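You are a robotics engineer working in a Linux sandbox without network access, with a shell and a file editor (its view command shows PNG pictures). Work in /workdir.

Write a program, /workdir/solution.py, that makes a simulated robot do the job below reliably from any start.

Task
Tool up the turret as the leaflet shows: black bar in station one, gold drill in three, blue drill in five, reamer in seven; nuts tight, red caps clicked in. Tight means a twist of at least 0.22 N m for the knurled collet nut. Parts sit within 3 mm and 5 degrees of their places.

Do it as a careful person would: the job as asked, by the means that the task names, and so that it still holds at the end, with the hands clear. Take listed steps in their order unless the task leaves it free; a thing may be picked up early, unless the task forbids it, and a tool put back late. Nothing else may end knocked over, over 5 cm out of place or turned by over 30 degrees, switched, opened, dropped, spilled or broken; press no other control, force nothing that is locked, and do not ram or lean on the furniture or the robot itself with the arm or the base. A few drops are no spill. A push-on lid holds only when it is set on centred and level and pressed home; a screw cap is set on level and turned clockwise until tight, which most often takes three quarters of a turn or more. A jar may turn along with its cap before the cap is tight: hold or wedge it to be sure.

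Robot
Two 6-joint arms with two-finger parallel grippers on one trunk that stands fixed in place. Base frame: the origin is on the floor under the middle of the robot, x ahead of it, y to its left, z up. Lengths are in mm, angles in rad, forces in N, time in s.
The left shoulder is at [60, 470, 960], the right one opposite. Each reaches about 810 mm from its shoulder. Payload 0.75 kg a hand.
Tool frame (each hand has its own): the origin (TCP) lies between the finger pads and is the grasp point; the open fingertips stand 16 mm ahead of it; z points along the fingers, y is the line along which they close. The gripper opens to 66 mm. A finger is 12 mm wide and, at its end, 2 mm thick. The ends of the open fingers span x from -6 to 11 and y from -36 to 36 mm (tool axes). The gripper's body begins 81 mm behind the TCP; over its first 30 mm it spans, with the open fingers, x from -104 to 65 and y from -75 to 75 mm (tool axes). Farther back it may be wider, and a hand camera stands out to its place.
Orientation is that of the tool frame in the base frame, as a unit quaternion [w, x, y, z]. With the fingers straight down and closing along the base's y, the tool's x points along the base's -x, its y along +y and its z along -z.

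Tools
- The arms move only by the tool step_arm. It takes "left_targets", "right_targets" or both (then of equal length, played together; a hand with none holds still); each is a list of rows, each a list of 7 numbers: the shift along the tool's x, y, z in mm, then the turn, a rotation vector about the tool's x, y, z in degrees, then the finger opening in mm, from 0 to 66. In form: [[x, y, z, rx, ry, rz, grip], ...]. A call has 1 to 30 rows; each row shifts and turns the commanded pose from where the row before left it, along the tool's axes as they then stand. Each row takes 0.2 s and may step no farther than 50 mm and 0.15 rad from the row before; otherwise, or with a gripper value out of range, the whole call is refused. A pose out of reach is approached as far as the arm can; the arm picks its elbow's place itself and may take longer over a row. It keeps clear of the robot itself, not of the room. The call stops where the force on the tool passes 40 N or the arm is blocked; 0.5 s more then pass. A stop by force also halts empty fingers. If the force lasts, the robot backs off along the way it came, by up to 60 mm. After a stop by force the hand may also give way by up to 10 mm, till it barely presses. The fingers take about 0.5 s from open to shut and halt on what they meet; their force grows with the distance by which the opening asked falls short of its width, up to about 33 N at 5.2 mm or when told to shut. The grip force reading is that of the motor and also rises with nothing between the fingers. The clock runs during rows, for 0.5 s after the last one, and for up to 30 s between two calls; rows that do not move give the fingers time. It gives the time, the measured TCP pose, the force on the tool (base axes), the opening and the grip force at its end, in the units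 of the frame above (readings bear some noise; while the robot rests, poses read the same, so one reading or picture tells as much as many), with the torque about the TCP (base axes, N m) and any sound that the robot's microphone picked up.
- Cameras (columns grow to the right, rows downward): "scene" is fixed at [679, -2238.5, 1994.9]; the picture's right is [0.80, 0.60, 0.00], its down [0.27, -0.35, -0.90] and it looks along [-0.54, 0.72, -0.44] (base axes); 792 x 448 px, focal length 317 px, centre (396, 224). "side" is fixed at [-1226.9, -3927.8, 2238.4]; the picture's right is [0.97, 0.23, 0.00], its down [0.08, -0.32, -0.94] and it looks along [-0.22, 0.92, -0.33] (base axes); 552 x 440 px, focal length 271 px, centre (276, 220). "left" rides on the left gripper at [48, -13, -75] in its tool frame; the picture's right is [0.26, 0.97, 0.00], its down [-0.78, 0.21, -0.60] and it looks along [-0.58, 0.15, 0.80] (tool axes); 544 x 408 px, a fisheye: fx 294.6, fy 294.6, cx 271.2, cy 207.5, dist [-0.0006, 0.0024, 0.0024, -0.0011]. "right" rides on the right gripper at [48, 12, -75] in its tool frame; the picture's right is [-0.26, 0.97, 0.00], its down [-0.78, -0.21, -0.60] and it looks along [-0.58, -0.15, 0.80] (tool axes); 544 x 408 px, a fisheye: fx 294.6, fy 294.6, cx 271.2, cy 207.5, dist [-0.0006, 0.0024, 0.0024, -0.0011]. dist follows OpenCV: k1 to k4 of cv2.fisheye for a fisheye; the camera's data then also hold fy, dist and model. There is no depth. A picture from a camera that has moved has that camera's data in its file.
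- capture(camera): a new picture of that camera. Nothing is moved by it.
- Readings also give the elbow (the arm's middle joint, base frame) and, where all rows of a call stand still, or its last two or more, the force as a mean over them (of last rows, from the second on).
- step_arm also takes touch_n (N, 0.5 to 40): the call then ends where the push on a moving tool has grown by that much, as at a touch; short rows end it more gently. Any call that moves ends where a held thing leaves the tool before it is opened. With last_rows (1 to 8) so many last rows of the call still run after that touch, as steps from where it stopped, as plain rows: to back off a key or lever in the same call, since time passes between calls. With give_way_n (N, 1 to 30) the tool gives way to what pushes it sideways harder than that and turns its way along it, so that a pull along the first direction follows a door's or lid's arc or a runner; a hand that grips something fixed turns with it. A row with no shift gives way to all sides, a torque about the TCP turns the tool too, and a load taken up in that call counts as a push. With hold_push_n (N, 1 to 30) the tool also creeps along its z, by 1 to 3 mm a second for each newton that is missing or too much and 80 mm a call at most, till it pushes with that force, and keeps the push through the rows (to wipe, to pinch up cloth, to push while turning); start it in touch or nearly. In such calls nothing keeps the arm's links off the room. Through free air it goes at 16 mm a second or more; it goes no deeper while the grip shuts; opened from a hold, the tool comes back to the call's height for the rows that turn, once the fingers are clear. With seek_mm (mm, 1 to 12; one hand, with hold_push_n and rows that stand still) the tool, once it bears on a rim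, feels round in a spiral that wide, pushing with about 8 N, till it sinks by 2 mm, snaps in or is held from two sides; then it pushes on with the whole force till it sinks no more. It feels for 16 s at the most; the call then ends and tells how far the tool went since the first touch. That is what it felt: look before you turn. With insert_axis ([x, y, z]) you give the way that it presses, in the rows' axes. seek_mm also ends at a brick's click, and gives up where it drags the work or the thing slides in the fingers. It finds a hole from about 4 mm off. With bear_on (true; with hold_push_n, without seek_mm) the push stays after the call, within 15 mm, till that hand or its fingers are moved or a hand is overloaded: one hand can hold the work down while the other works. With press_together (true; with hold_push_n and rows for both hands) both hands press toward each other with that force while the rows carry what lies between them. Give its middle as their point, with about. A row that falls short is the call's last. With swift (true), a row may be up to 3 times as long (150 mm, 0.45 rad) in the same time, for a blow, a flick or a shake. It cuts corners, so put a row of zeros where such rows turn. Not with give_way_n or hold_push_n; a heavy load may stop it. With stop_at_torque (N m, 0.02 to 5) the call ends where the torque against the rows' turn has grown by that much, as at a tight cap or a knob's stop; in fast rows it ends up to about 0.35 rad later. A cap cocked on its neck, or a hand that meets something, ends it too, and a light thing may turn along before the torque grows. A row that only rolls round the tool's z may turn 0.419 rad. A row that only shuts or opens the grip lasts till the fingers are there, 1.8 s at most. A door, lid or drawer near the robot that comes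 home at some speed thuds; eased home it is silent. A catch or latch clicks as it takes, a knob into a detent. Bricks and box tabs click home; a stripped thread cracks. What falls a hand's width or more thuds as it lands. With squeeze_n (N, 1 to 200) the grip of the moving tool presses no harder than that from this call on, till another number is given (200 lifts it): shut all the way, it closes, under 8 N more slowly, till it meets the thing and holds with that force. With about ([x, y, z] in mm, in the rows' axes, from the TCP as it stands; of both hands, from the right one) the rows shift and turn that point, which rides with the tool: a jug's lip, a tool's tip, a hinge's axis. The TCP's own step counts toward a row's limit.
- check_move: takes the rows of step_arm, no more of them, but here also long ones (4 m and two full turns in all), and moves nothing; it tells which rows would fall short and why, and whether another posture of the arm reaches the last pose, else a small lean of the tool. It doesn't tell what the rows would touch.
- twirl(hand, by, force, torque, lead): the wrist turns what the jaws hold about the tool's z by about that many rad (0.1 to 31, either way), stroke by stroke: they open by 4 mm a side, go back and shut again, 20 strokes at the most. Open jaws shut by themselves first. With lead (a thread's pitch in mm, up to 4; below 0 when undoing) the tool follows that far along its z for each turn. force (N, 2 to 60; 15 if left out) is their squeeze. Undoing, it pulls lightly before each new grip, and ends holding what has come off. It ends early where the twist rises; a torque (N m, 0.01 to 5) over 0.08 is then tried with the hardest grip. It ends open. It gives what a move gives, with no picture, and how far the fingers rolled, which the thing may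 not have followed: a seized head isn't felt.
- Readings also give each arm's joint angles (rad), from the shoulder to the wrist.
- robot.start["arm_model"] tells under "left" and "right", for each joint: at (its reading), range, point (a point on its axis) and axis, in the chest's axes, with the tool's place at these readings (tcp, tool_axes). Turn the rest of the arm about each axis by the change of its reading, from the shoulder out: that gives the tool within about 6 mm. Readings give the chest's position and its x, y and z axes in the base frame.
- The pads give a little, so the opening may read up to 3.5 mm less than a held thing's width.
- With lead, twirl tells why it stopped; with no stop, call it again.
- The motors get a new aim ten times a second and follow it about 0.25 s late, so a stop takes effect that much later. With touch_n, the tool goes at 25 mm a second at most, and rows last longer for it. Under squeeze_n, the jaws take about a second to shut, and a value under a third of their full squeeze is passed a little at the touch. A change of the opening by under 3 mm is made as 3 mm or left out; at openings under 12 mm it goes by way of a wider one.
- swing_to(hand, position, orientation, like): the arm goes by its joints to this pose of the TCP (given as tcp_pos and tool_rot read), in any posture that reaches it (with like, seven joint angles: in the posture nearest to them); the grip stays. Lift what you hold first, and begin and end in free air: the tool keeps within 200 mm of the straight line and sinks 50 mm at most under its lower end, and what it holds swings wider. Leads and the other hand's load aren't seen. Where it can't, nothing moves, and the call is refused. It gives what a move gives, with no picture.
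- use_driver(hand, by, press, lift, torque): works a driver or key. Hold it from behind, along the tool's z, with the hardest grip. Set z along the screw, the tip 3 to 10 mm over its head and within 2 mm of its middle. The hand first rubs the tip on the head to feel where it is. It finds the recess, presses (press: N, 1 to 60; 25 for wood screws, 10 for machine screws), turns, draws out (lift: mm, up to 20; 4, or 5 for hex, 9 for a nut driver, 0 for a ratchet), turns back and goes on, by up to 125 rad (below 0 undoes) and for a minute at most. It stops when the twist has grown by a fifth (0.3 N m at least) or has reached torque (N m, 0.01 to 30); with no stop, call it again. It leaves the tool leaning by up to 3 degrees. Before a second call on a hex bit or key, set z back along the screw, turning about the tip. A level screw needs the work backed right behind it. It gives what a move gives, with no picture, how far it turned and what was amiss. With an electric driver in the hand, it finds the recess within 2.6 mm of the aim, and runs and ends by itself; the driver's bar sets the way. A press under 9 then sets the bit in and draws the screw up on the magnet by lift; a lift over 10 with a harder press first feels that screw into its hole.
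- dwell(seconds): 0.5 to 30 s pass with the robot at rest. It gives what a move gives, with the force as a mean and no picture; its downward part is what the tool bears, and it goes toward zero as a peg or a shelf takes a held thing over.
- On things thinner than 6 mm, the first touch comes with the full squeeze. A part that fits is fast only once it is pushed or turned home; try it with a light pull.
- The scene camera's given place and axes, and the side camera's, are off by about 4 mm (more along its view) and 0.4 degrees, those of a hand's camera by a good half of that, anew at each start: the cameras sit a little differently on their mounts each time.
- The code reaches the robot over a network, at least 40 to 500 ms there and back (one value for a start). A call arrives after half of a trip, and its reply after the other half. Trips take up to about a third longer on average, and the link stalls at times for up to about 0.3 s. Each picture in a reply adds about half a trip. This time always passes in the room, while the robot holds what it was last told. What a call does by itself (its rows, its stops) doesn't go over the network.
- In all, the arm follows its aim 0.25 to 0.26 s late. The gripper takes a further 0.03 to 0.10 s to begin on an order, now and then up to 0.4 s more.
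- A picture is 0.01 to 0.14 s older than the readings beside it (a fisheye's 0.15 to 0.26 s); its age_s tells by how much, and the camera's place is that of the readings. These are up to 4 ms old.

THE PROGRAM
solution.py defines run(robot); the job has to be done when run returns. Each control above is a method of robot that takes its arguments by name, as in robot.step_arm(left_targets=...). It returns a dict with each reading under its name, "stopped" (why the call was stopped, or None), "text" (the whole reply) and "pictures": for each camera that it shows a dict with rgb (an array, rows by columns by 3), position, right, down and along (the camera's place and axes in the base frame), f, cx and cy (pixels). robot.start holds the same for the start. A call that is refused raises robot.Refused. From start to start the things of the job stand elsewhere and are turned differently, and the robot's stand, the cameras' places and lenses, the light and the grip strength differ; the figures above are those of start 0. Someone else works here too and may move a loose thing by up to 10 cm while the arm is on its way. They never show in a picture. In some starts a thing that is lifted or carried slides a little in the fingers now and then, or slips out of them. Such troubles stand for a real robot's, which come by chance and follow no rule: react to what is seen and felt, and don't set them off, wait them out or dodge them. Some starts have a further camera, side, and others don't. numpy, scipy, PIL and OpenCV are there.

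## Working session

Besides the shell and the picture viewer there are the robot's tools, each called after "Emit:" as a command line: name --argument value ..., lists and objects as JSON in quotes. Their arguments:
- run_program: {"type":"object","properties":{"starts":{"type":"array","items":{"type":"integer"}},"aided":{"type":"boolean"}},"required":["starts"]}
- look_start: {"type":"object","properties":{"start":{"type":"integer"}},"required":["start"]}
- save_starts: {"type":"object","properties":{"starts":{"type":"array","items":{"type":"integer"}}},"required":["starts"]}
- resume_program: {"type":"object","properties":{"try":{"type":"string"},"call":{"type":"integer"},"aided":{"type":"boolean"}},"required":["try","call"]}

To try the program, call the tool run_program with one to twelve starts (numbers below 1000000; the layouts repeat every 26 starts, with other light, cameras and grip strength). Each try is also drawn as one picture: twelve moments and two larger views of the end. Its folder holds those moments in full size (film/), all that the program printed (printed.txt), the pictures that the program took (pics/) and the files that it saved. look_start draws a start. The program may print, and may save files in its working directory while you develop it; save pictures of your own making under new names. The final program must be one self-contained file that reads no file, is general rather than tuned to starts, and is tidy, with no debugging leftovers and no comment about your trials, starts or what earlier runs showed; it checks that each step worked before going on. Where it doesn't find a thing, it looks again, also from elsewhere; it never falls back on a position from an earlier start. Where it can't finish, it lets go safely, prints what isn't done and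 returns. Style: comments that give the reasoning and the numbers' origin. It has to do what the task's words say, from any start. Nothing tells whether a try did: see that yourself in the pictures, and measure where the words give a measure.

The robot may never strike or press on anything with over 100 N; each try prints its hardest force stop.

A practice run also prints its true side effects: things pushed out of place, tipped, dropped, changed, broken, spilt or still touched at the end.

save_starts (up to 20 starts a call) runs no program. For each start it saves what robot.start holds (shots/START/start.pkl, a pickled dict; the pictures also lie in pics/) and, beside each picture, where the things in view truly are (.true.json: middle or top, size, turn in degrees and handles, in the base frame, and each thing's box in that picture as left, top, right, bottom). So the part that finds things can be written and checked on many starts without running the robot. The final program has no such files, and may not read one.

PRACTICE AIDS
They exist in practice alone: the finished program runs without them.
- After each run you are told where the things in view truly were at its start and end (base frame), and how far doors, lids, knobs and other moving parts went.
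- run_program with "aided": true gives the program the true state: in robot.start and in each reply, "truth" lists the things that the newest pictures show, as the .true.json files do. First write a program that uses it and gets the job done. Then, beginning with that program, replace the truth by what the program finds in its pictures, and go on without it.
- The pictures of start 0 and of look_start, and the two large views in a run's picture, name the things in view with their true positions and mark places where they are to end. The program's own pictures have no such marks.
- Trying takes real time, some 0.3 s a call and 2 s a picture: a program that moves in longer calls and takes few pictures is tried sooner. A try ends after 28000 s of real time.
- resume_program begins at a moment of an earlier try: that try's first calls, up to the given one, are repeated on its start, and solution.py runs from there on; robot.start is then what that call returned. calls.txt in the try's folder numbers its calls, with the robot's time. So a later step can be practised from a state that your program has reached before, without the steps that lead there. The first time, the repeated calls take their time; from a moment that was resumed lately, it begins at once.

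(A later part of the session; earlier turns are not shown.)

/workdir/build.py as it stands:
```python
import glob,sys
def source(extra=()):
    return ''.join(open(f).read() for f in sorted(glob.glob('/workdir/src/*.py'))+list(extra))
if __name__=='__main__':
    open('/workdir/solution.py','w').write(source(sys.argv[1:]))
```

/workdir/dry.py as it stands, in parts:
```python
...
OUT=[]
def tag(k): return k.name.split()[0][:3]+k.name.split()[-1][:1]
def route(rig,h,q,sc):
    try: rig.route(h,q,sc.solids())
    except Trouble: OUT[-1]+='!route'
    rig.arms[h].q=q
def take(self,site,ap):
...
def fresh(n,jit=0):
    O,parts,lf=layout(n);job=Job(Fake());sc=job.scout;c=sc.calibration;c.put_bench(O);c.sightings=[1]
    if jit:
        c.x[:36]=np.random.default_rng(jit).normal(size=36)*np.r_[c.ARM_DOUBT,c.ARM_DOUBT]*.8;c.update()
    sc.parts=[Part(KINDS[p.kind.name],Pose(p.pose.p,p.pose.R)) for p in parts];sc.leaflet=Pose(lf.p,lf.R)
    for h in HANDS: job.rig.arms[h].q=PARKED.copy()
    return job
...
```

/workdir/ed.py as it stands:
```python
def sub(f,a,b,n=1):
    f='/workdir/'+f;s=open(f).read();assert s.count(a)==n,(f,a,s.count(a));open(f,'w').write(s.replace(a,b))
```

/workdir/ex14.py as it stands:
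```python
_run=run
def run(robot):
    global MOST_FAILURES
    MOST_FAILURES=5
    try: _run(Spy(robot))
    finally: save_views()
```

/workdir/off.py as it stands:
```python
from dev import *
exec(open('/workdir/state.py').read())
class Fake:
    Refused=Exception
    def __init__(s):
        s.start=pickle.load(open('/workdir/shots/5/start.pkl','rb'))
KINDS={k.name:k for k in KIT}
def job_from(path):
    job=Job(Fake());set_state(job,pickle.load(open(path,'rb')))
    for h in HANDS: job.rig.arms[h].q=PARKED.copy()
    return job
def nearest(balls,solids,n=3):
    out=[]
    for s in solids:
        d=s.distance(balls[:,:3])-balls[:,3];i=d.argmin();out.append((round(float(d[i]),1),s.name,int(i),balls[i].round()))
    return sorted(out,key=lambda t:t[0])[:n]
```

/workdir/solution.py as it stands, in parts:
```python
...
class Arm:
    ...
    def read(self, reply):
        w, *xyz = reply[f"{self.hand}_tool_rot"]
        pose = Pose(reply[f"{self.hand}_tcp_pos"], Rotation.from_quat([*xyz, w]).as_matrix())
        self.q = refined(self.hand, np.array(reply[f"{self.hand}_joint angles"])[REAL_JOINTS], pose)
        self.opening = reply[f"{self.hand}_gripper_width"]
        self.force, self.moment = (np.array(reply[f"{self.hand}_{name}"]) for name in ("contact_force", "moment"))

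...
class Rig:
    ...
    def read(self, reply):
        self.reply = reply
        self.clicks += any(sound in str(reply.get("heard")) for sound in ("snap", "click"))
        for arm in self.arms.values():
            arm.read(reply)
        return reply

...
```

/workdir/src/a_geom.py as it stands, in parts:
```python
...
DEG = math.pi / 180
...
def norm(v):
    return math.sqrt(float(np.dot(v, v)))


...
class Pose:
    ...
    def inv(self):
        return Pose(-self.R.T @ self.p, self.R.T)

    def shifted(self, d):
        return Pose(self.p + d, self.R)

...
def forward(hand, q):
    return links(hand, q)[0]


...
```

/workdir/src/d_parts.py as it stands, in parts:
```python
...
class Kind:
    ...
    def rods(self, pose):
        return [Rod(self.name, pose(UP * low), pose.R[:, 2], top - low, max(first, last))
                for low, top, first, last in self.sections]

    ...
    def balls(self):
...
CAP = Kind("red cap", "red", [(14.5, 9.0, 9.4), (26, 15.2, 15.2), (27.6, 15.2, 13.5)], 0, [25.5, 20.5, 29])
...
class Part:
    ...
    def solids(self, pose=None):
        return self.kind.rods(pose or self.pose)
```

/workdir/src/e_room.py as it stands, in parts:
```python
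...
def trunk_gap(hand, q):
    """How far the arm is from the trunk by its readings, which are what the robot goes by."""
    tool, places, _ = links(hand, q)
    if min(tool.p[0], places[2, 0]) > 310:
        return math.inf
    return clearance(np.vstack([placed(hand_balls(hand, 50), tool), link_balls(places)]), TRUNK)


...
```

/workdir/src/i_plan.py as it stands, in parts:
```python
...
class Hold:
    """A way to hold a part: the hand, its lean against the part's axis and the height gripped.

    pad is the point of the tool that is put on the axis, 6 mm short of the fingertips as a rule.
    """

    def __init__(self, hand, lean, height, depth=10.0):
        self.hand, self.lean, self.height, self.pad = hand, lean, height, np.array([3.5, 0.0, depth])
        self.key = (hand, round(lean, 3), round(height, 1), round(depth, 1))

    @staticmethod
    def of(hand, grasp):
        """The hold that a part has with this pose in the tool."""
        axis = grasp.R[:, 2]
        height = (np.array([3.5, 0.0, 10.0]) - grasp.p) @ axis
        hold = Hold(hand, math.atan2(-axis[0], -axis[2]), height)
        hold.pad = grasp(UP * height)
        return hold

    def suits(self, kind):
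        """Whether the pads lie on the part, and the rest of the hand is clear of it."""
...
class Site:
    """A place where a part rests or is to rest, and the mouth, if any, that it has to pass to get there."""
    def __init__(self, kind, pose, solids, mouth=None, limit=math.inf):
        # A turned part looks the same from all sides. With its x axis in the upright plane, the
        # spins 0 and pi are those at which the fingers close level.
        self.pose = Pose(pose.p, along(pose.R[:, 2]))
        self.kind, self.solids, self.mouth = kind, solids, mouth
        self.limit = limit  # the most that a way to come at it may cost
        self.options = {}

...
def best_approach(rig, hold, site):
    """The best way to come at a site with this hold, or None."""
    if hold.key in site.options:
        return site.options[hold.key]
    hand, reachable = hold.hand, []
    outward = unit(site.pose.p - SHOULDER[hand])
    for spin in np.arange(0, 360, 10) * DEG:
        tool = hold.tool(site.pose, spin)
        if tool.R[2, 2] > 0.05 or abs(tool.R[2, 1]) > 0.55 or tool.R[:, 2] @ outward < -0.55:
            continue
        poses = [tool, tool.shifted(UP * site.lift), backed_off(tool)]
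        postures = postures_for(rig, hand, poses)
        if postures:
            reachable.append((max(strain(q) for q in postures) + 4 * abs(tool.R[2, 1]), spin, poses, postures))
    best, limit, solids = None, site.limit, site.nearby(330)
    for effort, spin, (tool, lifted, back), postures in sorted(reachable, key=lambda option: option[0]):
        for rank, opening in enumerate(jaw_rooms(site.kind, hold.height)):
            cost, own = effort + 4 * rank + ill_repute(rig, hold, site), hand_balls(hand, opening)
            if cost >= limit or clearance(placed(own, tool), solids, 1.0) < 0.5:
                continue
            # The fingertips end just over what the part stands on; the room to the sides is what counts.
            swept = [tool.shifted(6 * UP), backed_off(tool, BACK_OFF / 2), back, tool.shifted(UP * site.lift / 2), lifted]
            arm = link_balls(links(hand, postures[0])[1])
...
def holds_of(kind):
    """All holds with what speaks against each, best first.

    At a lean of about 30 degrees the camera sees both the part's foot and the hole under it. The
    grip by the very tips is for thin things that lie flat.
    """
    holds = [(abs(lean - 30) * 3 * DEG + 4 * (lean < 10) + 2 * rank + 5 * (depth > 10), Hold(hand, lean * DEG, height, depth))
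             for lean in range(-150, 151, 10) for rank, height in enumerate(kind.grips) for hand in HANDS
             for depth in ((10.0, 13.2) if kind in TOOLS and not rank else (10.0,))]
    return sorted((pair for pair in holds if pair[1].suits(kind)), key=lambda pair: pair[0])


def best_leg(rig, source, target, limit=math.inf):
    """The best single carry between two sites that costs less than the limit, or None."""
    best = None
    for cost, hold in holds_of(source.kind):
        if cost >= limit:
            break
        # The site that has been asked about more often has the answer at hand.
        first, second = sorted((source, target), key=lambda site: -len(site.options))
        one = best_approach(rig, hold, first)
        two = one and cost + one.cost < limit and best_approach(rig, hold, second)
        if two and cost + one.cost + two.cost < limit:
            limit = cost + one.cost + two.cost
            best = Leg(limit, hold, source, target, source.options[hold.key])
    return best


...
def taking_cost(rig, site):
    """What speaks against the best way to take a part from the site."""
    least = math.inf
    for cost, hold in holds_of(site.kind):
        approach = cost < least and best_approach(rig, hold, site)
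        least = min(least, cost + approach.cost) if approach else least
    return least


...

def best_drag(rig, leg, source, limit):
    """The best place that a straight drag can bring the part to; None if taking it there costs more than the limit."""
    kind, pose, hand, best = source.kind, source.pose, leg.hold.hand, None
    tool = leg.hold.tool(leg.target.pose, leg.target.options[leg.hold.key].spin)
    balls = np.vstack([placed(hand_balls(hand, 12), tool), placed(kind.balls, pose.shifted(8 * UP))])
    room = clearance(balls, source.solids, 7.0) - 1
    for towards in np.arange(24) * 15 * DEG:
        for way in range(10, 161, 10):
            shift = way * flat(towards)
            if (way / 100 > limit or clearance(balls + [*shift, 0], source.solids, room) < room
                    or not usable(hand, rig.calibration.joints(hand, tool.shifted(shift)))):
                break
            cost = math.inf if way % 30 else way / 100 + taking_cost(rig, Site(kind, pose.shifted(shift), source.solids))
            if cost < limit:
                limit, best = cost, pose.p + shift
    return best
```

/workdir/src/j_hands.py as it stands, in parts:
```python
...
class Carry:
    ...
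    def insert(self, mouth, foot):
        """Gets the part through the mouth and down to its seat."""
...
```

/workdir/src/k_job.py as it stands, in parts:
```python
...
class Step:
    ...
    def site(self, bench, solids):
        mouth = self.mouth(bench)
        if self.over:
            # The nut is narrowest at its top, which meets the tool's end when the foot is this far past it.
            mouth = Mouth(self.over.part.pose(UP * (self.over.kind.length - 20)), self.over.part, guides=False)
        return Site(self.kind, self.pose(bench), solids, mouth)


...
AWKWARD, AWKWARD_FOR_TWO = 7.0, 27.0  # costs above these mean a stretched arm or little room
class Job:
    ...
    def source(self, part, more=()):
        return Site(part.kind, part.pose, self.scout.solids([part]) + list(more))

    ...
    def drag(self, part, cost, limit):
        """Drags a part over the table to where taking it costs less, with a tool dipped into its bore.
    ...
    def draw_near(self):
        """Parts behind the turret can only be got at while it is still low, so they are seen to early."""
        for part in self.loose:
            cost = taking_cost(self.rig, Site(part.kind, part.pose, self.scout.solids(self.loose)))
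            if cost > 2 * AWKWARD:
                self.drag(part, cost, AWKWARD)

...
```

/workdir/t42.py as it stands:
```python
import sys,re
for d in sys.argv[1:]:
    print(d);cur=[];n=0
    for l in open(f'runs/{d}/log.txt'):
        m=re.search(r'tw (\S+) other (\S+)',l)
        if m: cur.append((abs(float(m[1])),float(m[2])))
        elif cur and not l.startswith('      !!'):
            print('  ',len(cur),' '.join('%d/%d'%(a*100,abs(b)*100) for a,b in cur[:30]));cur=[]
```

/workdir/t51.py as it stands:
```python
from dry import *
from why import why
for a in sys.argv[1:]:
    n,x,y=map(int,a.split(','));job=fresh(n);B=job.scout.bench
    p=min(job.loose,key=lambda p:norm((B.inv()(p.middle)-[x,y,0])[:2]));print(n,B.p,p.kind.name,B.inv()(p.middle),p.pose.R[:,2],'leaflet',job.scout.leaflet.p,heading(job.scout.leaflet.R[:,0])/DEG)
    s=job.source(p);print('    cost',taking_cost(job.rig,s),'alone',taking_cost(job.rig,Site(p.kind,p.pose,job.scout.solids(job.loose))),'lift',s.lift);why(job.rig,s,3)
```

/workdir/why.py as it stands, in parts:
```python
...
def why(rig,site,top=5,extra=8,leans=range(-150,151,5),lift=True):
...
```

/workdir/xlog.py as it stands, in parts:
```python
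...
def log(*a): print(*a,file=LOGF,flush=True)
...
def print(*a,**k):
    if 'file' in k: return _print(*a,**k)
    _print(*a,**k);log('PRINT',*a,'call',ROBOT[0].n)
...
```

```bash
cd /workdir && cat > /tmp/e6.py <<'E'
import sys; sys.path.insert(0,'/workdir')
from ed import sub
sub('src/i_plan.py','''def best_drag(rig, leg, source, limit):
    """The best place that a straight drag can bring the part to; None if taking it there costs more than the limit."""
    kind, pose, hand, best = source.kind, source.pose, leg.hold.hand, None
''','''def best_drag(rig, leg, source, limit):
    """The best place that a straight drag can bring the part to; None if taking it there costs more than the limit.

    The leg brings the tool from its slot into the part; afterwards the tool will be back there.
    """
    kind, pose, hand, best = source.kind, source.pose, leg.hold.hand, None
    later = source.solids + leg.source.kind.rods(leg.source.pose)
''')
sub('src/i_plan.py','Site(kind, pose.shifted(shift), source.solids))','Site(kind, pose.shifted(shift), later))')
sub('src/i_plan.py','''    pad is the point of the tool that is put on the axis, 6 mm short of the fingertips as a rule.
    """

    def __init__(self, hand, lean, height, depth=10.0):
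        self.hand, self.lean, self.height, self.pad = hand, lean, height, np.array([3.5, 0.0, depth])
''','''    pad is the point of the tool that is put on the axis, 6 mm short of the fingertips as a rule.
    cost is what speaks against the hold wherever it is used.
    """

    def __init__(self, hand, lean, height, depth=10.0, cost=0.0):
        self.hand, self.lean, self.height, self.cost = hand, lean, height, cost
        self.pad = np.array([3.5, 0.0, depth])
''')
sub('src/i_plan.py','''  # the most that a way to come at it may cost''','''  # the most that a hold and the way to come at the site with it may cost''')
sub('src/i_plan.py','None, site.limit, site.nearby','None, site.limit - hold.cost, site.nearby')
sub('src/i_plan.py','''    """All holds with what speaks against each, best first.
''','''    """All holds, best first.
''')
sub('src/i_plan.py','''    holds = [(abs(lean - 30) * 3 * DEG + 4 * (lean < 10) + 2 * rank + 5 * (depth > 10), Hold(hand, lean * DEG, height, depth))
''','''    holds = [Hold(hand, lean * DEG, height, depth, abs(lean - 30) * 3 * DEG + 4 * (lean < 10) + 2 * rank + 5 * (depth > 10))
''')
sub('src/i_plan.py','sorted((pair for pair in holds if pair[1].suits(kind)), key=lambda pair: pair[0])','sorted((hold for hold in holds if hold.suits(kind)), key=lambda hold: hold.cost)')
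sub('src/i_plan.py','''    for cost, hold in holds_of(source.kind):
        if cost >= limit:
''','''    for hold in holds_of(source.kind):
        if hold.cost >= limit:
''')
sub('src/i_plan.py','''        two = one and cost + one.cost < limit and best_approach(rig, hold, second)
        if two and cost + one.cost + two.cost < limit:
            limit = cost + one.cost + two.cost
''','''        two = one and hold.cost + one.cost < limit and best_approach(rig, hold, second)
        if two and hold.cost + one.cost + two.cost < limit:
            limit = hold.cost + one.cost + two.cost
''')
sub('src/i_plan.py','''    for cost, hold in holds_of(site.kind):
        approach = cost < least and best_approach(rig, hold, site)
        least = min(least, cost + approach.cost) if approach else least
''','''    for hold in holds_of(site.kind):
        approach = hold.cost < least and best_approach(rig, hold, site)
        least = min(least, hold.cost + approach.cost) if approach else least
''')
sub('src/k_job.py','self.drag(part, cost, AWKWARD)','self.drag(part, cost, AWKWARD + 1)')
E
python3 /tmp/e6.py; ulimit -v 3000000; (timeout 550 python3 dry.py 7 7:1 7:2 9:1 10:1 > v/d0.txt 2>&1 & timeout 550 python3 t51.py 13,81,133 > v/d1.txt 2>&1; wait); cat v/d0.txt v/d1.txt | cut -c1-700; grep -h -A12 '"collet holder"' shots/13/pics/*scene.true.json | tr -d '\n ' | cut -c1-900
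```

```text
7 [495.  70.] 40s   sprc3:r40/1+1 DRAG(sprc 137,-174>200,-237 by gold)/1+1 r40/3+1  rear7:r30/0+0 l50/1+5 DRAG(reds 152,-53>212,50 by gold)/1+1 [aside gold l30/0+0 ] r70/1+6  chur1:l20/0+0 T:nr30,hl60  chur1:
7:1 [495.  70.] 41s   sprc3:r30/0+1 DRAG(sprc 137,-174>168,-289 by gold)/0+0 r30/1+0  rear7:r30/0+0 l50/1+6 DRAG(reds 152,-53>212,50 by blud)/1+1 [aside blud l30/0+0 ] r70/1+6  gold3:[aside blud r30/0+0 ] r30/0+0  chur1:l20/0+0 T:nr30,hl60  chur1:  reds1:l50/7+1
7:2 [495.  70.] 39s   sprc3:r40/1+1 DRAG(sprc 137,-174>200,-237 by gold)/1+1 r40/3+1  rear7:r30/0+0 l50/1+6 DRAG(reds 152,-53>212,50 by gold)/1+1 [aside gold l30/0+0 ] r70/1+6  chur1:l20/0+0 T:nr30,hl60  chur1:  reds1:l50h42/7+1
9:1 [495.  20.] 18s   redc2:r50/1+6 DRAG(reds 165,-58>157,-86 by blud)/1+1 l30/0+0  borh5:l30/0+8
10:1 [495.  20.] 29s   rear7:r30/0+0 l40/1+3 DRAG(reds 142,32>142,92 by blud)/1+1 [aside blud l40/1+1 ] r50/1+2  gold3:[aside blud r30/0+0 ] r30/0+0  borh5:l30/0+8  borh1:l80h67/3+1!route
13 [495.  20. 740.] collet holder [ 81. 133.  22.] [-0.84  0.43  0.34] leaflet [230.   0.   0.] 0.0
    cost inf alone inf lift 47.0
    gap 2.5 ('left', -60, 19, 185, np.float64(0.64), np.float64(6.0)) turret ball 44 pose 5
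    gap 1.5 ('left', -55, 8, 185, np.float64(0.75), np.float64(2.8)) turret ball 45 pose 5
    gap 0.5 ('left', -55, 19, 185, np.float64(0.86), np.float64(1.3)) turret ball 44 pose 5
    1369 reachable
{"time_s":0.0,"things":[{"name":"boringholder","centre":[376.0,106.0,775.0],"size":[46.0,46.0,70.0],"yaw":-15.0,"tilt":0,"foot_top_z":[740.0,810.0],"box":[531,244,539,251]},{"name":"reducingsleeve","centre":[705.0,-305.0,759.0],"size":[30.0,30.0,39.0],"yaw":-172.0,"tilt":0,"foot_top_z":[740.0,779.0],"box":[568,297,575,305]},{"name":"boringholder","centre":[398.0,401.0,775.0],"size":[46.0,46.0,70.0],"yaw":-7.0,"tilt":0,"foot_top_z":[740.0,810.0],"box":[546,230,553,240]},{"name":"reducingsleeve","centre":[603.0,-152.0,759.0],"size":[30.0,30.0,39.0],"yaw":-61.0,"tilt":0,"foot_top_z":[740.0,779.0],"box":[556,277,562,285]},{"name":"colletholder","centre":[640.0,273.0,778.0],"size":[46.0,46.0,76.0],"yaw":-92.0,"tilt":0,"foot_top_z":[740.0,816.0],"box":[577,246,584,257]},{"name":"springcollet","centre":[511.0,-217.0,759.0],"size":[24.0,24.0,38.0],"yaw":90.0,"tilt":0,"foot_top_z":[740.0,778.0]},
```

```bash
cd /workdir && cat > /tmp/e7.py <<'E'
import sys; sys.path.insert(0,'/workdir')
from ed import sub
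sub('src/i_plan.py','''    for spin in np.arange(0, 360, 10) * DEG:
        tool = hold.tool(site.pose, spin)
        if tool.R[2, 2]''','''    for spin in np.arange(0, 360, 10 if abs(site.pose.R[2, 2]) > 0.8 else 5) * DEG:
        tool = hold.tool(site.pose, spin)
        if tool.R[2, 2]''')
sub('dry.py',"    except Trouble: OUT[-1]+='!route'","""    except Trouble:
        OUT[-1]+='!route';print('route',rig.arms[h].q,q,forward(h,rig.arms[h].q).p,forward(h,q).p,[nearest(rig.balls(h,x),sc.solids(),1) for x in (rig.arms[h].q,q)],trunk_gap(h,q))""")
E
python3 /tmp/e7.py; ulimit -v 3000000; (timeout 550 python3 dry.py 10 24 > v/d0.txt 2>&1 & timeout 550 python3 dry.py 13 13:1 > v/d1.txt 2>&1; wait); cat v/d0.txt v/d1.txt | cut -c1-700
```

```text
10 [495.  20.] 29s   rear7:r30/0+0 l40/0+2 DRAG(reds 142,32>142,92 by blud)/0+0 r50/1+2  gold3:[aside blud r30/0+0 ] r30/0+0  borh5:l30/0+8
24 [495.  20.] 35s   borh5:l30h67/4+10
13 [495.  20.] 32s   colh3:NONE(there is no way to fetch it) [ 81. 133.  22.]  borh5:l30/0+8
13:1 [495.  20.] 33s   colh3:NONE(there is no way to fetch it) [ 81. 133.  22.]  borh5:l30/0+8
```

```bash
cd /workdir && cat > t53.py <<'E'
from dry import *
from why import why
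job=fresh(13);B=job.scout.bench;rig=job.rig
p=min(job.loose,key=lambda p:norm((B.inv()(p.middle)-[81,133,0])[:2]))
print([(tag(o.kind),B.inv()(o.middle).round().tolist()) for o in job.loose if norm(o.middle-p.middle)<170])
s=job.source(p);print(taking_cost(rig,s),[(h.key,round(h.cost),round(a.cost),a.opening,round(a.spin/DEG)) for h in holds_of(p.kind) for a in [best_approach(rig,h,s)] if a])
print([h.key for h in holds_of(p.kind) if h.hand=='left' and h.height<20 and h.lean<0])
for st in job.steps[:4]: job.scout.parts.append(Part(CAP,st.pose(B)))
s=job.source(p);print(taking_cost(rig,s));why(rig,s,4)
E
ulimit -v 3000000; timeout 550 python3 t53.py; ls shots/13/pics
```

```text
[('colh', [145.0, 253.0, 38.0]), ('colh', [81.0, 133.0, 22.0])]
inf []
[('left', -1.222, 19, 10.0), ('left', -1.396, 19, 10.0), ('left', -0.873, 8, 10.0), ('left', -1.571, 19, 10.0), ('left', -1.047, 8, 10.0), ('left', -1.745, 19, 10.0), ('left', -1.222, 8, 10.0), ('left', -1.92, 19, 10.0), ('left', -1.396, 8, 10.0), ('left', -2.094, 19, 10.0), ('left', -1.571, 8, 10.0), ('left', -2.269, 19, 10.0), ('left', -1.745, 8, 10.0), ('left', -2.443, 19, 10.0), ('left', -1.92, 8, 10.0), ('left', -2.618, 19, 10.0), ('left', -2.094, 8, 10.0), ('left', -2.269, 8, 10.0), ('left', -2.443, 8, 10.0), ('left', -2.618, 8, 10.0)]
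inf
    gap 2.5 ('left', -60, 19, 185, np.float64(0.64), np.float64(6.0)) turret ball 44 pose 5
    gap 1.5 ('left', -55, 8, 185, np.float64(0.75), np.float64(2.8)) turret ball 45 pose 5
    gap 0.5 ('left', -55, 19, 185, np.float64(0.86), np.float64(1.3)) turret ball 44 pose 5
    gap -0.2 ('left', -60, 19, 190, np.float64(0.66), np.float64(5.3)) holder rack ball 83 pose 5
    1369 reachable
000_left.json
000_left.png
000_left.true.json
000_right.json
000_right.png
000_right.true.json
000_scene.json
000_scene.png
000_scene.true.json
000_side.json
000_side.png
000_side.true.json
```

```bash
cd /workdir && python3 build.py state.py xlog.py ex14.py && python3 -c "import ast;ast.parse(open('solution.py').read())" && python3 -m pyflakes solution.py 2>/dev/null | head
```

```text
(no output)
```

Emit:
run_program --starts '[2,9,6,20,22,7]' --aided true

```text
start 2: the program ran to its end; ended at 3076 s after 1544 calls; force stops 4, the hardest at 40 N; side effects: none; picture: runs/039_start2/film.png
truly, at the start (base frame, mm): boring holder middle [509.0, 272.0, 775.0], turned 137.0 degrees; reducing sleeve middle [382.0, -34.0, 759.0], turned -36.0 degrees; boring holder middle [332.0, 98.0, 775.0], turned -17.0 degrees; reducing sleeve middle [639.0, -283.0, 759.0], turned 115.0 degrees; collet holder middle [425.0, 274.0, 778.0], turned 110.0 degrees; spring collet middle [371.0, -624.0, 759.0], turned 98.0 degrees; collet holder middle [640.0, 41.0, 778.0], turned 20.0 degrees; spring collet middle [321.0, -215.0, 759.0], turned -5.0 degrees; twist drill middle [555.0, -323.0, 801.0], turned -90.0 degrees; boring bar middle [555.0, -377.0, 794.0], turned -90.0 degrees; reamer middle [555.0, -432.0, 796.0], turned -90.0 degrees; short spot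 drill middle [555.0, -488.0, 785.0], turned -90.0 degrees; knurled collet nut middle [324.0, -129.0, 753.0], turned -42.0 degrees; knurled collet nut middle [496.0, 7.0, 753.0], turned 62.0 degrees; blanking cap middle [451.0, -599.0, 754.0], turned 71.0 degrees; blanking cap middle [373.0, -226.0, 754.0], turned -40.0 degrees
truly, at the end (base frame, mm): boring holder middle [412.0, -130.0, 801.0], turned -162.0 degrees; reducing sleeve middle [412.0, -130.0, 827.0], turned -74.0 degrees; boring holder middle [578.0, -130.0, 801.0], turned -37.0 degrees; reducing sleeve middle [578.0, -131.0, 827.0], turned 142.0 degrees; collet holder middle [495.0, -47.0, 804.0], turned 107.0 degrees; spring collet middle [495.0, -47.0, 835.0], turned -170.0 degrees; collet holder middle [495.0, -213.0, 804.0], turned -9.0 degrees; twist drill middle [495.0, -214.0, 872.0], turned -19.0 degrees; boring bar middle [412.0, -129.0, 855.0], turned -57.0 degrees; reamer middle [495.0, -47.0, 867.0], turned 93.0 degrees; short spot drill middle [578.0, -131.0, 846.0], turned 61.0 degrees; knurled collet nut middle [495.0, -47.0, 845.0], turned -60.0 degrees; knurled collet nut middle [495.0, -213.0, 845.0], turned 113.0 degrees; blanking cap middle [436.0, -189.0, 802.0], turned 126.0 degrees; blanking cap middle [436.0, -71.0, 802.0], turned 142.0 degrees; blanking cap middle [554.0, -189.0, 802.0], turned -45.0 degrees
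At the chuck with the reamer for station 7: the left arm has no clear way.
At the collet nut of station 3: it has not come down its thread.
At the chuck with the gold drill for station 3: the right arm was stopped in row 3 (right hand): the force on the tool passed its limit at 40 N (the readings are from after the stop); the commanded pose is now the measured one.
Putting down the chuck with the gold drill: the right arm was stopped in row 3 (right hand): the force on the tool passed its limit at 40 N (the readings are from after the stop); the commanded pose is now the measured one.
Putting down the chuck with the gold drill: the right arm was stopped in row 2 (right hand): the held thing left the tool; the commanded pose is now the measured one.
At the chuck with the gold drill for station 3: the left arm has no clear way.
Looking round: the right arm has not arrived.
The turret is tooled up.

start 9: the program ran to its end; ended at 2110 s after 1261 calls; force stops 0; side effects: none; picture: runs/039_start9/film.png
truly, at the start (base frame, mm): boring holder middle [554.0, 416.0, 775.0], turned -24.0 degrees; reducing sleeve middle [660.0, -38.0, 759.0], turned 12.0 degrees; boring holder middle [392.0, 181.0, 775.0], turned -90.0 degrees; reducing sleeve middle [717.0, -305.0, 759.0], turned -53.0 degrees; collet holder middle [386.0, 272.0, 778.0], turned 90.0 degrees; collet holder middle [584.0, 140.0, 778.0], turned -8.0 degrees; spring collet middle [494.0, -346.0, 759.0], turned -51.0 degrees; twist drill middle [555.0, -173.0, 801.0], turned -90.0 degrees; boring bar middle [555.0, -227.0, 794.0], turned -90.0 degrees; reamer middle [555.0, -282.0, 796.0], turned -90.0 degrees; short spot drill middle [555.0, -338.0, 785.0], turned -90.0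 degrees; knurled collet nut middle [330.0, 386.0, 753.0], turned 171.0 degrees; knurled collet nut middle [658.0, 243.0, 753.0], turned 10.0 degrees; blanking cap middle [322.0, -217.0, 754.0], turned 116.0 degrees; blanking cap middle [667.0, -202.0, 754.0], turned 19.0 degrees; blanking cap middle [353.0, -79.0, 754.0], turned -130.0 degrees
truly, at the end (base frame, mm): boring holder middle [412.0, 20.0, 801.0], turned 59.0 degrees; reducing sleeve middle [412.0, 19.0, 827.0], turned -9.0 degrees; boring holder middle [578.0, 20.0, 801.0], turned 61.0 degrees; reducing sleeve middle [578.0, 20.0, 827.0], turned -155.0 degrees; collet holder middle [495.0, 103.0, 804.0], turned 124.0 degrees; collet holder middle [495.0, -63.0, 804.0], turned -166.0 degrees; twist drill middle [495.0, -63.0, 872.0], turned 32.0 degrees; boring bar middle [412.0, 20.0, 855.0], turned -132.0 degrees; reamer middle [494.0, 102.0, 867.0], turned -177.0 degrees; short spot drill middle [578.0, 20.0, 846.0], turned 178.0 degrees; knurled collet nut middle [495.0, 103.0, 845.0], turned 157.0 degrees; knurled collet nut middle [495.0, -63.0, 845.0], turned -67.0 degrees; blanking cap middle [554.0, -39.0, 802.0], turned -96.0 degrees; blanking cap middle [436.0, 79.0, 802.0], turned 37.0 degrees; blanking cap middle [436.0, -39.0, 802.0], turned -148.0 degrees; blanking cap middle [554.0, 79.0, 802.0], turned -3.0 degrees
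The turret is tooled up.

start 6: the program ran to its end; ended at 2032 s after 1228 calls; force stops 0; side effects: none; picture: runs/039_start6/film.png
truly, at the start (base frame, mm): boring holder middle [291.0, 261.0, 775.0], turned 113.0 degrees; reducing sleeve middle [273.0, -190.0, 759.0], turned 75.0 degrees; boring holder middle [343.0, 166.0, 775.0], turned 94.0 degrees; reducing sleeve middle [352.0, -450.0, 759.0], turned -95.0 degrees; spring collet middle [458.0, -328.0, 759.0], turned 72.0 degrees; collet holder middle [417.0, 419.0, 763.0], turned -1.0 degrees; spring collet middle [627.0, -242.0, 759.0], turned -47.0 degrees; twist drill middle [505.0, -173.0, 801.0], turned -90.0 degrees; boring bar middle [505.0, -227.0, 794.0], turned -90.0 degrees; reamer middle [505.0, -282.0, 796.0], turned -90.0 degrees; short spot drill middle [505.0, -338.0, 785.0], turned -90.0 degrees; knurled collet nut middle [289.0, -22.0, 753.0], turned -151.0 degrees; knurled collet nut middle [359.0, 285.0, 753.0], turned 2.0 degrees; blanking cap middle [287.0, -102.0, 754.0], turned 98.0 degrees; blanking cap middle [445.0, -119.0, 754.0], turned -99.0 degrees; blanking cap middle [650.0, -371.0, 754.0], turned -56.0 degrees
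truly, at the end (base frame, mm): boring holder middle [362.0, 20.0, 801.0], turned -35.0 degrees; reducing sleeve middle [527.0, 20.0, 827.0], turned -171.0 degrees; boring holder middle [528.0, 20.0, 801.0], turned -102.0 degrees; reducing sleeve middle [361.0, 20.0, 827.0], turned 112.0 degrees; collet holder middle [445.0, 103.0, 804.0], turned -20.0 degrees; collet holder middle [445.0, -63.0, 804.0], turned 82.0 degrees; spring collet middle [445.0, 103.0, 835.0], turned -110.0 degrees; twist drill middle [445.0, -62.0, 872.0], turned 125.0 degrees; boring bar middle [361.0, 20.0, 855.0], turned 75.0 degrees; reamer middle [445.0, 103.0, 867.0], turned -142.0 degrees; short spot drill middle [527.0, 20.0, 846.0], turned 85.0 degrees; knurled collet nut middle [445.0, -63.0, 845.0], turned 65.0 degrees; knurled collet nut middle [445.0, 103.0, 845.0], turned 91.0 degrees; blanking cap middle [386.0, -39.0, 802.0], turned 115.0 degrees; blanking cap middle [386.0, 79.0, 802.0], turned -66.0 degrees; blanking cap middle [504.0, -39.0, 802.0], turned -19.0 degrees
At the collet nut of station 7: it has not come down its thread.
Withdrawing: the left arm has not arrived.
The turret is tooled up.

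start 20: the program ran to its end; ended at 1869 s after 1167 calls; force stops 0; side effects: none; picture: runs/039_start20/film.png
truly, at the start (base frame, mm): boring holder middle [315.0, 137.0, 775.0], turned -122.0 degrees; reducing sleeve middle [633.0, -314.0, 759.0], turned 168.0 degrees; boring holder middle [348.0, 228.0, 775.0], turned -92.0 degrees; reducing sleeve middle [625.0, -373.0, 759.0], turned -16.0 degrees; collet holder middle [427.0, 332.0, 778.0], turned 43.0 degrees; spring collet middle [502.0, -175.0, 759.0], turned 127.0 degrees; collet holder middle [601.0, 104.0, 778.0], turned 75.0 degrees; spring collet middle [499.0, -262.0, 759.0], turned -44.0 degrees; twist drill middle [555.0, -223.0, 801.0], turned -90.0 degrees; boring bar middle [555.0, -277.0, 794.0], turned -90.0 degrees; reamer middle [555.0, -332.0, 796.0], turned -90.0 degrees; short spot drill middle [555.0, -388.0, 785.0], turned -90.0 degrees; knurled collet nut middle [422.0, 139.0, 753.0], turned -61.0 degrees; knurled collet nut middle [335.0, -42.0, 753.0], turned -135.0 degrees; blanking cap middle [345.0, 33.0, 754.0], turned -51.0 degrees; blanking cap middle [516.0, -467.0, 754.0], turned -21.0 degrees
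truly, at the end (base frame, mm): boring holder middle [578.0, -30.0, 801.0], turned -163.0 degrees; reducing sleeve middle [412.0, -30.0, 827.0], turned -156.0 degrees; boring holder middle [412.0, -30.0, 801.0], turned 114.0 degrees; reducing sleeve middle [577.0, -30.0, 827.0], turned -52.0 degrees; collet holder middle [495.0, -113.0, 804.0], turned -166.0 degrees; collet holder middle [495.0, 53.0, 804.0], turned -51.0 degrees; spring collet middle [494.0, 53.0, 835.0], turned -64.0 degrees; twist drill middle [496.0, -113.0, 872.0], turned -116.0 degrees; boring bar middle [412.0, -30.0, 855.0], turned 25.0 degrees; reamer middle [494.0, 53.0, 867.0], turned 108.0 degrees; short spot drill middle [578.0, -30.0, 846.0], turned -165.0 degrees; knurled collet nut middle [495.0, -113.0, 845.0], turned 45.0 degrees; knurled collet nut middle [495.0, 53.0, 845.0], turned 68.0 degrees; blanking cap middle [554.0, 29.0, 802.0], turned -125.0 degrees; blanking cap middle [436.0, -89.0, 802.0], turned 66.0 degrees; blanking cap middle [436.0, 29.0, 802.0], turned -25.0 degrees
The turret is tooled up.

start 22: the program ran to its end; ended at 2278 s after 1496 calls; force stops 1, the hardest at 40 N; side effects: none; picture: runs/039_start22/film.png
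truly, at the start (base frame, mm): boring holder middle [469.0, 421.0, 775.0], turned -70.0 degrees; reducing sleeve middle [414.0, 131.0, 759.0], turned -83.0 degrees; boring holder middle [396.0, 343.0, 775.0], turned -14.0 degrees; reducing sleeve middle [457.0, -494.0, 759.0], turned -36.0 degrees; collet holder middle [331.0, 98.0, 778.0], turned 36.0 degrees; spring collet middle [308.0, -389.0, 759.0], turned 100.0 degrees; collet holder middle [630.0, 52.0, 778.0], turned -32.0 degrees; spring collet middle [344.0, -146.0, 759.0], turned 116.0 degrees; twist drill middle [555.0, -223.0, 801.0], turned -90.0 degrees; boring bar middle [555.0, -277.0, 794.0], turned -90.0 degrees; short spot drill middle [555.0, -388.0, 785.0], turned -90.0 degrees; knurled collet nut middle [348.0, 176.0, 753.0], turned 168.0 degrees; knurled collet nut middle [641.0, 128.0, 753.0], turned 40.0 degrees; blanking cap middle [507.0, -176.0, 754.0], turned -61.0 degrees; blanking cap middle [320.0, -509.0, 754.0], turned -128.0 degrees; blanking cap middle [598.0, -448.0, 754.0], turned 50.0 degrees
truly, at the end (base frame, mm): boring holder middle [412.0, -30.0, 801.0], turned -130.0 degrees; reducing sleeve middle [412.0, -31.0, 827.0], turned 170.0 degrees; boring holder middle [578.0, -30.0, 801.0], turned -105.0 degrees; reducing sleeve middle [577.0, -30.0, 827.0], turned -135.0 degrees; collet holder middle [495.0, 53.0, 804.0], turned 157.0 degrees; spring collet middle [494.0, 53.0, 835.0], turned -87.0 degrees; collet holder middle [495.0, -113.0, 804.0], turned 116.0 degrees; twist drill middle [495.0, -113.0, 872.0], turned 82.0 degrees; boring bar middle [412.0, -31.0, 855.0], turned -80.0 degrees; reamer middle [494.0, 53.0, 867.0], turned 70.0 degrees; short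 spot drill middle [577.0, -30.0, 846.0], turned -174.0 degrees; knurled collet nut middle [495.0, 53.0, 845.0], turned -123.0 degrees; knurled collet nut middle [495.0, -113.0, 845.0], turned -110.0 degrees; blanking cap middle [436.0, 29.0, 802.0], turned -88.0 degrees; blanking cap middle [554.0, -89.0, 802.0], turned 173.0 degrees; blanking cap middle [554.0, 29.0, 802.0], turned 18.0 degrees
At the spring collet of station 7: the right arm was stopped in row 2 (right hand): the held thing left the tool; the commanded pose is now the measured one.
At the collet nut of station 3: it has not come down its thread.
Withdrawing: the right arm has not arrived.
At the collet nut of station 3: it has not come down its thread.
At the boring holder of station 1: the right arm has not arrived.
At the boring holder of station 1: a boring holder has been moved.
The turret is tooled up.

start 7: the program ran to its end; ended at 2516 s after 1771 calls; force stops 2, the hardest at 40 N; side effects: none; picture: runs/039_start7/film.png
truly, at the start (base frame, mm): boring holder middle [342.0, 84.0, 775.0], turned 162.0 degrees; reducing sleeve middle [302.0, -143.0, 759.0], turned -104.0 degrees; boring holder middle [692.0, 343.0, 775.0], turned 180.0 degrees; reducing sleeve middle [647.0, 17.0, 759.0], turned -7.0 degrees; collet holder middle [346.0, 359.0, 778.0], turned -98.0 degrees; spring collet middle [632.0, -104.0, 759.0], turned -152.0 degrees; collet holder middle [608.0, 209.0, 778.0], turned 82.0 degrees; spring collet middle [300.0, -50.0, 759.0], turned -80.0 degrees; twist drill middle [555.0, -122.0, 801.0], turned -90.0 degrees; boring bar middle [555.0, -177.0, 794.0], turned -90.0 degrees; reamer middle [555.0, -232.0, 796.0], turned -90.0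 degrees; short spot drill middle [555.0, -287.0, 785.0], turned -90.0 degrees; knurled collet nut middle [388.0, 423.0, 753.0], turned -4.0 degrees; knurled collet nut middle [341.0, 191.0, 753.0], turned 173.0 degrees; blanking cap middle [628.0, -226.0, 754.0], turned 75.0 degrees; blanking cap middle [357.0, 7.0, 754.0], turned 108.0 degrees
truly, at the end (base frame, mm): boring holder middle [412.0, 70.0, 801.0], turned 178.0 degrees; reducing sleeve middle [577.0, 70.0, 827.0], turned -50.0 degrees; boring holder middle [578.0, 70.0, 801.0], turned 160.0 degrees; reducing sleeve middle [412.0, 70.0, 827.0], turned -73.0 degrees; collet holder middle [495.0, -13.0, 804.0], turned 32.0 degrees; collet holder middle [495.0, 153.0, 804.0], turned -169.0 degrees; spring collet middle [495.0, 154.0, 835.0], turned 78.0 degrees; twist drill middle [494.0, -13.0, 872.0], turned -127.0 degrees; boring bar middle [411.0, 70.0, 855.0], turned -91.0 degrees; reamer middle [495.0, 154.0, 867.0], turned 97.0 degrees; short spot drill middle [577.0, 70.0, 846.0], turned -169.0 degrees; knurled collet nut middle [495.0, 153.0, 845.0], turned -54.0 degrees; knurled collet nut middle [495.0, -13.0, 845.0], turned -173.0 degrees; blanking cap middle [436.0, 129.0, 802.0], turned 47.0 degrees; blanking cap middle [554.0, 12.0, 802.0], turned 52.0 degrees; blanking cap middle [554.0, 129.0, 802.0], turned -138.0 degrees
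At the chuck with the reamer for station 7: the left arm was stopped in row 4 (left hand): the force on the tool passed its limit at 40 N (the readings are from after the stop); the commanded pose is now the measured one.
Putting down the chuck with the reamer: the left arm was stopped in row 3 (left hand): the force on the tool passed its limit at 40 N (the readings are from after the stop); the commanded pose is now the measured one.
Putting down the chuck with the reamer: the left arm was stopped in row 3 (left hand): the held thing left the tool; the commanded pose is now the measured one.
At the chuck with the reamer for station 7: the right arm has no clear way.
The turret is tooled up.
```

```bash
cd /workdir && python3 - <<'E'
import re
L=open('runs/039_start7/log.txt').read().split('\n')
i=[k for k,l in enumerate(L) if l.startswith('DO the chuck with the reamer')]
out=[l for l in L[i[0]:i[-1]+3] if not l.startswith('   swing') and not l.startswith('STATE')]
print('\n'.join(l[:260] for l in out))
E
```

```text
DO the chuck with the reamer for station 7 7 f 0
DO the chuck with the reamer for station 7 1 f 0
TAKE chuck with the reamer left lean 20 h80 spin 10 open 58 cost 0.0 [ 0.  83.  25.5] lift 62.0 call 1013 t 1421.6
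  confirm v [126, 127] [1, 1] a0.67 c1.00 d [ 2.2 -1.  -1. ] 
      !! 1025 stopped in row 4 (left hand): the force on the tool passed its limit at 40 N (the readings are from after the stop); the commanded pose is now the measured one None
PRINT At the chuck with the reamer for station 7: the left arm was stopped in row 4 (left hand): the force on the tool passed its limit at 40 N (the readings are from after the stop); the commanded pose is now the measured one. call 1025
      !! 1028 stopped in row 3 (left hand): the force on the tool passed its limit at 40 N (the readings are from after the stop); the commanded pose is now the measured one None
PRINT Putting down the chuck with the reamer: the left arm was stopped in row 3 (left hand): the force on the tool passed its limit at 40 N (the readings are from after the stop); the commanded pose is now the measured one. call 1028
      !! 1030 stopped in row 3 (left hand): the held thing left the tool; the commanded pose is now the measured one None
PRINT Putting down the chuck with the reamer: the left arm was stopped in row 3 (left hand): the held thing left the tool; the commanded pose is now the measured one. call 1030
REVIEW red2 0.77/171 red4 0.79/588 red6 0.79/493 red8 0.77/439 col3 0.65/769 spr3 0.65/220 gol3 0.61/244
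STOCK missing [] odd [] call 1071
DO the chuck with the reamer for station 7 1 f 1
TAKE chuck with the reamer left lean 40 h80 spin 190 open 58 cost 0.5 [ 0.7 83.8 25.8] lift 62.0 call 1071 t 1498.5
  confirm v [146, 147] [1, 1] a0.65 c1.00 d [ 0.  -1.  -0.4] 
  look v148 a0.72 n240 dfoot [ 2.3 -0.1 -0.8] dax 1.6 corr [0.1 0.  0.1] 
 PUT [-83.    0.   25.5] spin 40 cost 0.5 lift 62.0 w 40.2 call 1088
  look v149 a0.69 n240 dfoot [ 0.   0.1 -0.1] dax 0.0 corr [ 0.2 -0.1 -0.2] 
   feel_down True 2.0,-0.5,19.6(0) 1.5,-0.2,15.3(-1) 0.8,-0.8,10.0(0) 0.9,-0.7,7.5(-1) -0.0,0.2,4.1(1) -0.2,0.4,1.4(0) 0.1,-0.4,-0.7(-0) 0.1,-0.8,-2.3(-1) 0.4,-0.7,-5.0(0) F [ 1.7 -1.1 -2.5] lead [0. 0. 0.] call 1100
   lower None 0.4,-0.7,31.5(0) 0.2,-0.4,21.5(-0) 0.2,-0.6,11.0(0) 0.3,-0.5,1.9(-1) 0.3,-0.6,0.6(-2) 0.9,-0.4,0.5(-5) 1.4,-0.5,0.5(-8) F [-0.5 -1.3  5.9] lead [-0.4 -0.  -7.5] call 1106
 AT the chuck with the reamer for station 7 v [150] a0.65 c1.00 n278 [-0.1 -1.2 25.3] home True  t 1561.3
SPANNER right collet holder lean 60 spin 20 call 1111
PRINT At the chuck with the reamer for station 7: the right arm has no clear way. call 1112
REVIEW red2 0.79/374 red4 0.78/396 red6 0.77/582 red8 0.75/358 col3 0.59/659 spr3 0.65/203 gol3 0.58/346 chu1 0.71/1080
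STOCK missing [] odd [] call 1150
DO the chuck with the reamer for station 7 1 f 2
SPANNER left collet holder lean 60 spin 270 call 1150
    T[0.1 1.2 0.9] t0/0 y-167 w 45.0
SPANNER right collet nut lean 30 spin 90 call 1157
    T[-0.4  0.2  0.3] t0/0 y-35 w 41.2
DO the chuck with the reamer for station 7 1 f 2
DO the chuck with the reamer for station 7 7 f 2
TAKE chuck with the reamer left lean 40 h80 spin 340 open 58 cost 0.5 [-83.1  -1.2  25.3] lift 62.0 call 1211 t 1702.8
  confirm v [171, 172] [1, 1] a0.68 c1.00 d [ 0.1 -0.2  0.4] 
```

```bash
cd /workdir && for s in 2 6 22; do echo == $s; grep -n -B1 -A1 "has not come down" runs/039_start$s/log.txt | cut -c1-200; done; grep -h "AT the collet nut" runs/039_start*/log.txt | cut -c1-170; python3 t42.py 039_start9 039_start20 | cut -c1-120
```

```text
== 2
225- AT the collet nut of station 3 v [125] a0.31 c0.81 n136 [ 1.1  1.7 96.3] home True T[-1.2 -1.6 -4.2] t0/1 y95 t 1793.8
226:PRINT At the collet nut of station 3: it has not come down its thread. call 880
227-REVIEW red2 0.78/422 red4 0.73/303 red6 0.76/261 red8 0.79/467 col3 0.68/423 gol3 0.59/290 chu7 0.70/828 col3 0.70/555
== 6
138- AT the collet nut of station 7 v [83] a0.54 c0.22 n133 [ 1.5  0.  95.8] home True T[-1.5 -0.  -3.7] t0/0 y-85 t 858.1
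139:PRINT At the collet nut of station 7: it has not come down its thread. call 551
140-PRINT Withdrawing: the left arm has not arrived. call 554
== 22
230- AT the collet nut of station 3 v [124] a0.66 c0.44 n136 [ 0.7 -0.8 91.4] home True T[-0.6  0.9  0.7] t0/0 y115 t 1389.0
231:PRINT At the collet nut of station 3: it has not come down its thread. call 897
232-PRINT Withdrawing: the right arm has not arrived. call 900
--
240- AT the collet nut of station 3 v [143] a0.67 c0.44 n135 [ 0.3 -0.4 91.4] home True T[-0.2  0.5  0.7] t0/1 y-64 t 1493.6
241:PRINT At the collet nut of station 3: it has not come down its thread. call 950
242-REVIEW red2 0.77/491 red4 0.73/581 red6 0.78/546 red8 0.73/455 col3 0.68/267 gol3 0.59/273 chu7 0.67/1240 col3 0.71/416
 AT the collet nut of station 7 v [91] a0.68 c1.00 n135 [ 1.   0.8 97.5] home True T[-0.9 -0.7  0.6] t0/1 y73 t 983.5
 AT the collet nut of station 7 v [93] a0.54 c0.95 n135 [-0.2  0.3 92.5] home True T[-0.  -0.3 -0.4] t0/1 y-36 t 1187.8
 AT the collet nut of station 3 v [123] a0.71 c1.00 n135 [ 0.4 -0.5 97.8] home True T[-0.3  0.5  0.3] t0/0 y75 t 1493.3
 AT the collet nut of station 3 v [125] a0.31 c0.81 n136 [ 1.1  1.7 96.3] home True T[-1.2 -1.6 -4.2] t0/1 y95 t 1793.8
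 AT the collet nut of station 3 v [144] a0.66 c1.00 n138 [ 0.4  0.5 92.1] home True T[-0.4 -0.6  0. ] t0/0 y120 t 2142.8
 AT the collet nut of station 7 v [83] a0.66 c1.00 n135 [ 1.2 -1.  97.3] home True T[-1.1  0.8  0.8] t0/1 y-143 t 685.6
 AT the collet nut of station 7 v [85] a0.55 c0.95 n135 [ 0.2 -1.1 91.7] home True T[-0.1  0.9  0.4] t0/1 y94 t 942.1
 AT the collet nut of station 3 v [97] a0.63 c1.00 n136 [ 1.   0.6 97.5] home True T[-1.2 -0.6  0.6] t0/1 y137 t 1147.4
 AT the collet nut of station 3 v [99] a0.69 c0.67 n136 [ 1.6  0.1 91.1] home True T[-1.4 -0.1  1. ] t0/1 y15 t 1376.6
 AT the collet nut of station 7 v [108] a0.65 c1.00 n135 [ 1.6 -1.2 96.8] home True T[-1.6  1.1  1.3] t0/1 y44 t 813.3
 AT the collet nut of station 7 v [110] a0.58 c1.00 n135 [ 0.4 -1.2 91.6] home True T[-0.2  1.2  0.5] t0/1 y-86 t 984.4
 AT the collet nut of station 3 v [122] a0.68 c1.00 n134 [ 0.6  0.9 97.3] home True T[-0.5 -0.9  0.8] t0/1 y115 t 1167.2
 AT the collet nut of station 3 v [124] a0.66 c0.44 n136 [ 0.7 -0.8 91.4] home True T[-0.6  0.9  0.7] t0/0 y115 t 1389.0
 AT the collet nut of station 3 v [143] a0.67 c0.44 n135 [ 0.3 -0.4 91.4] home True T[-0.2  0.5  0.7] t0/1 y-64 t 1493.6
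 AT the collet nut of station 3 v [163] a0.71 c1.00 n137 [-0.4  0.6 92.4] home True T[ 0.4 -0.6 -0.3] t0/0 y-114 t 1582.5
 AT the collet nut of station 7 v [81] a0.70 c1.00 n133 [ 0.8 -0.8 97.2] home True T[-0.7  0.7  0.9] t0/1 y137 t 664.7
 AT the collet nut of station 7 v [83] a0.54 c0.22 n133 [ 1.5  0.  95.8] home True T[-1.5 -0.  -3.7] t0/0 y-85 t 858.1
 AT the collet nut of station 7 v [101] a0.63 c0.53 n136 [ 0.4 -0.2 92.4] home True T[-0.4  0.2 -0.3] t0/0 y106 t 1118.0
 AT the collet nut of station 3 v [109] a0.67 c1.00 n135 [ 0.4 -0.2 97.7] home True T[-0.7  0.1  0.4] t0/1 y-89 t 1267.6
 AT the collet nut of station 3 v [111] a0.64 c0.97 n136 [ 0.2 -0.4 92. ] home True T[-0.2  0.4  0.1] t0/0 y86 t 1498.6
 AT the collet nut of station 7 v [123] a0.69 c1.00 n135 [ 1.6 -0.5 97.1] home True T[-1.4  0.4  1. ] t0/1 y-145 t 1275.5
 AT the collet nut of station 7 v [125] a0.52 c0.78 n127 [ 0.8 -0.1 92.2] home True T[-1.  -0.  -0.1] t0/1 y-15 t 1421.6
 AT the collet nut of station 3 v [181] a0.69 c1.00 n135 [ 1.1 -0.6 97.3] home True T[-1.   0.7  0.8] t0/1 y-68 t 1809.4
 AT the collet nut of station 3 v [183] a0.60 c0.67 n137 [ 0.6 -0.3 92. ] home True T[-0.8  0.2  0.1] t0/1 y-146 t 2024.6
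 AT the collet nut of station 7 v [89] a0.63 c1.00 n135 [ 1.  -1.5 97. ] home True T[-0.9  1.4  1.1] t0/1 y-106 t 893.0
 AT the collet nut of station 7 v [91] a0.56 c1.00 n133 [ 0.5 -0.3 91.3] home True T[-0.4  0.3  0.8] t0/0 y126 t 1078.1
 AT the collet nut of station 3 v [103] a0.61 c1.00 n135 [ 0.4  0.9 97.6] home True T[-0.6 -1.   0.5] t0/1 y157 t 1305.0
 AT the collet nut of station 3 v [105] a0.67 c0.80 n135 [ 1.   0.1 91.2] home True T[-0.9 -0.2  0.9] t0/1 y-94 t 1511.5
039_start9
   30 39/23 50/9 64/22 61/21 62/23 72/46 69/36 57/34 38/19 56/24 67/23 46/24 51/20 67/23 75/40 75/45 65/44 69/33 68/44 7
   30 44/5 47/10 56/27 47/38 60/28 49/25 53/27 53/18 40/18 47/19 32/16 44/14 57/23 70/44 69/37 78/43 87/53 92/51 73/37 8
039_start20
   23 38/11 36/14 46/18 53/37 56/31 69/43 65/41 63/44 70/53 73/62 84/53 74/54 66/50 62/40 40/35 44/34 28/16 26/15 62/36 
   20 46/17 46/13 53/14 65/31 76/44 59/46 62/45 59/36 42/21 52/21 46/18 78/35 56/30 80/39 95/47 99/53 89/53 101/71 89/55
```

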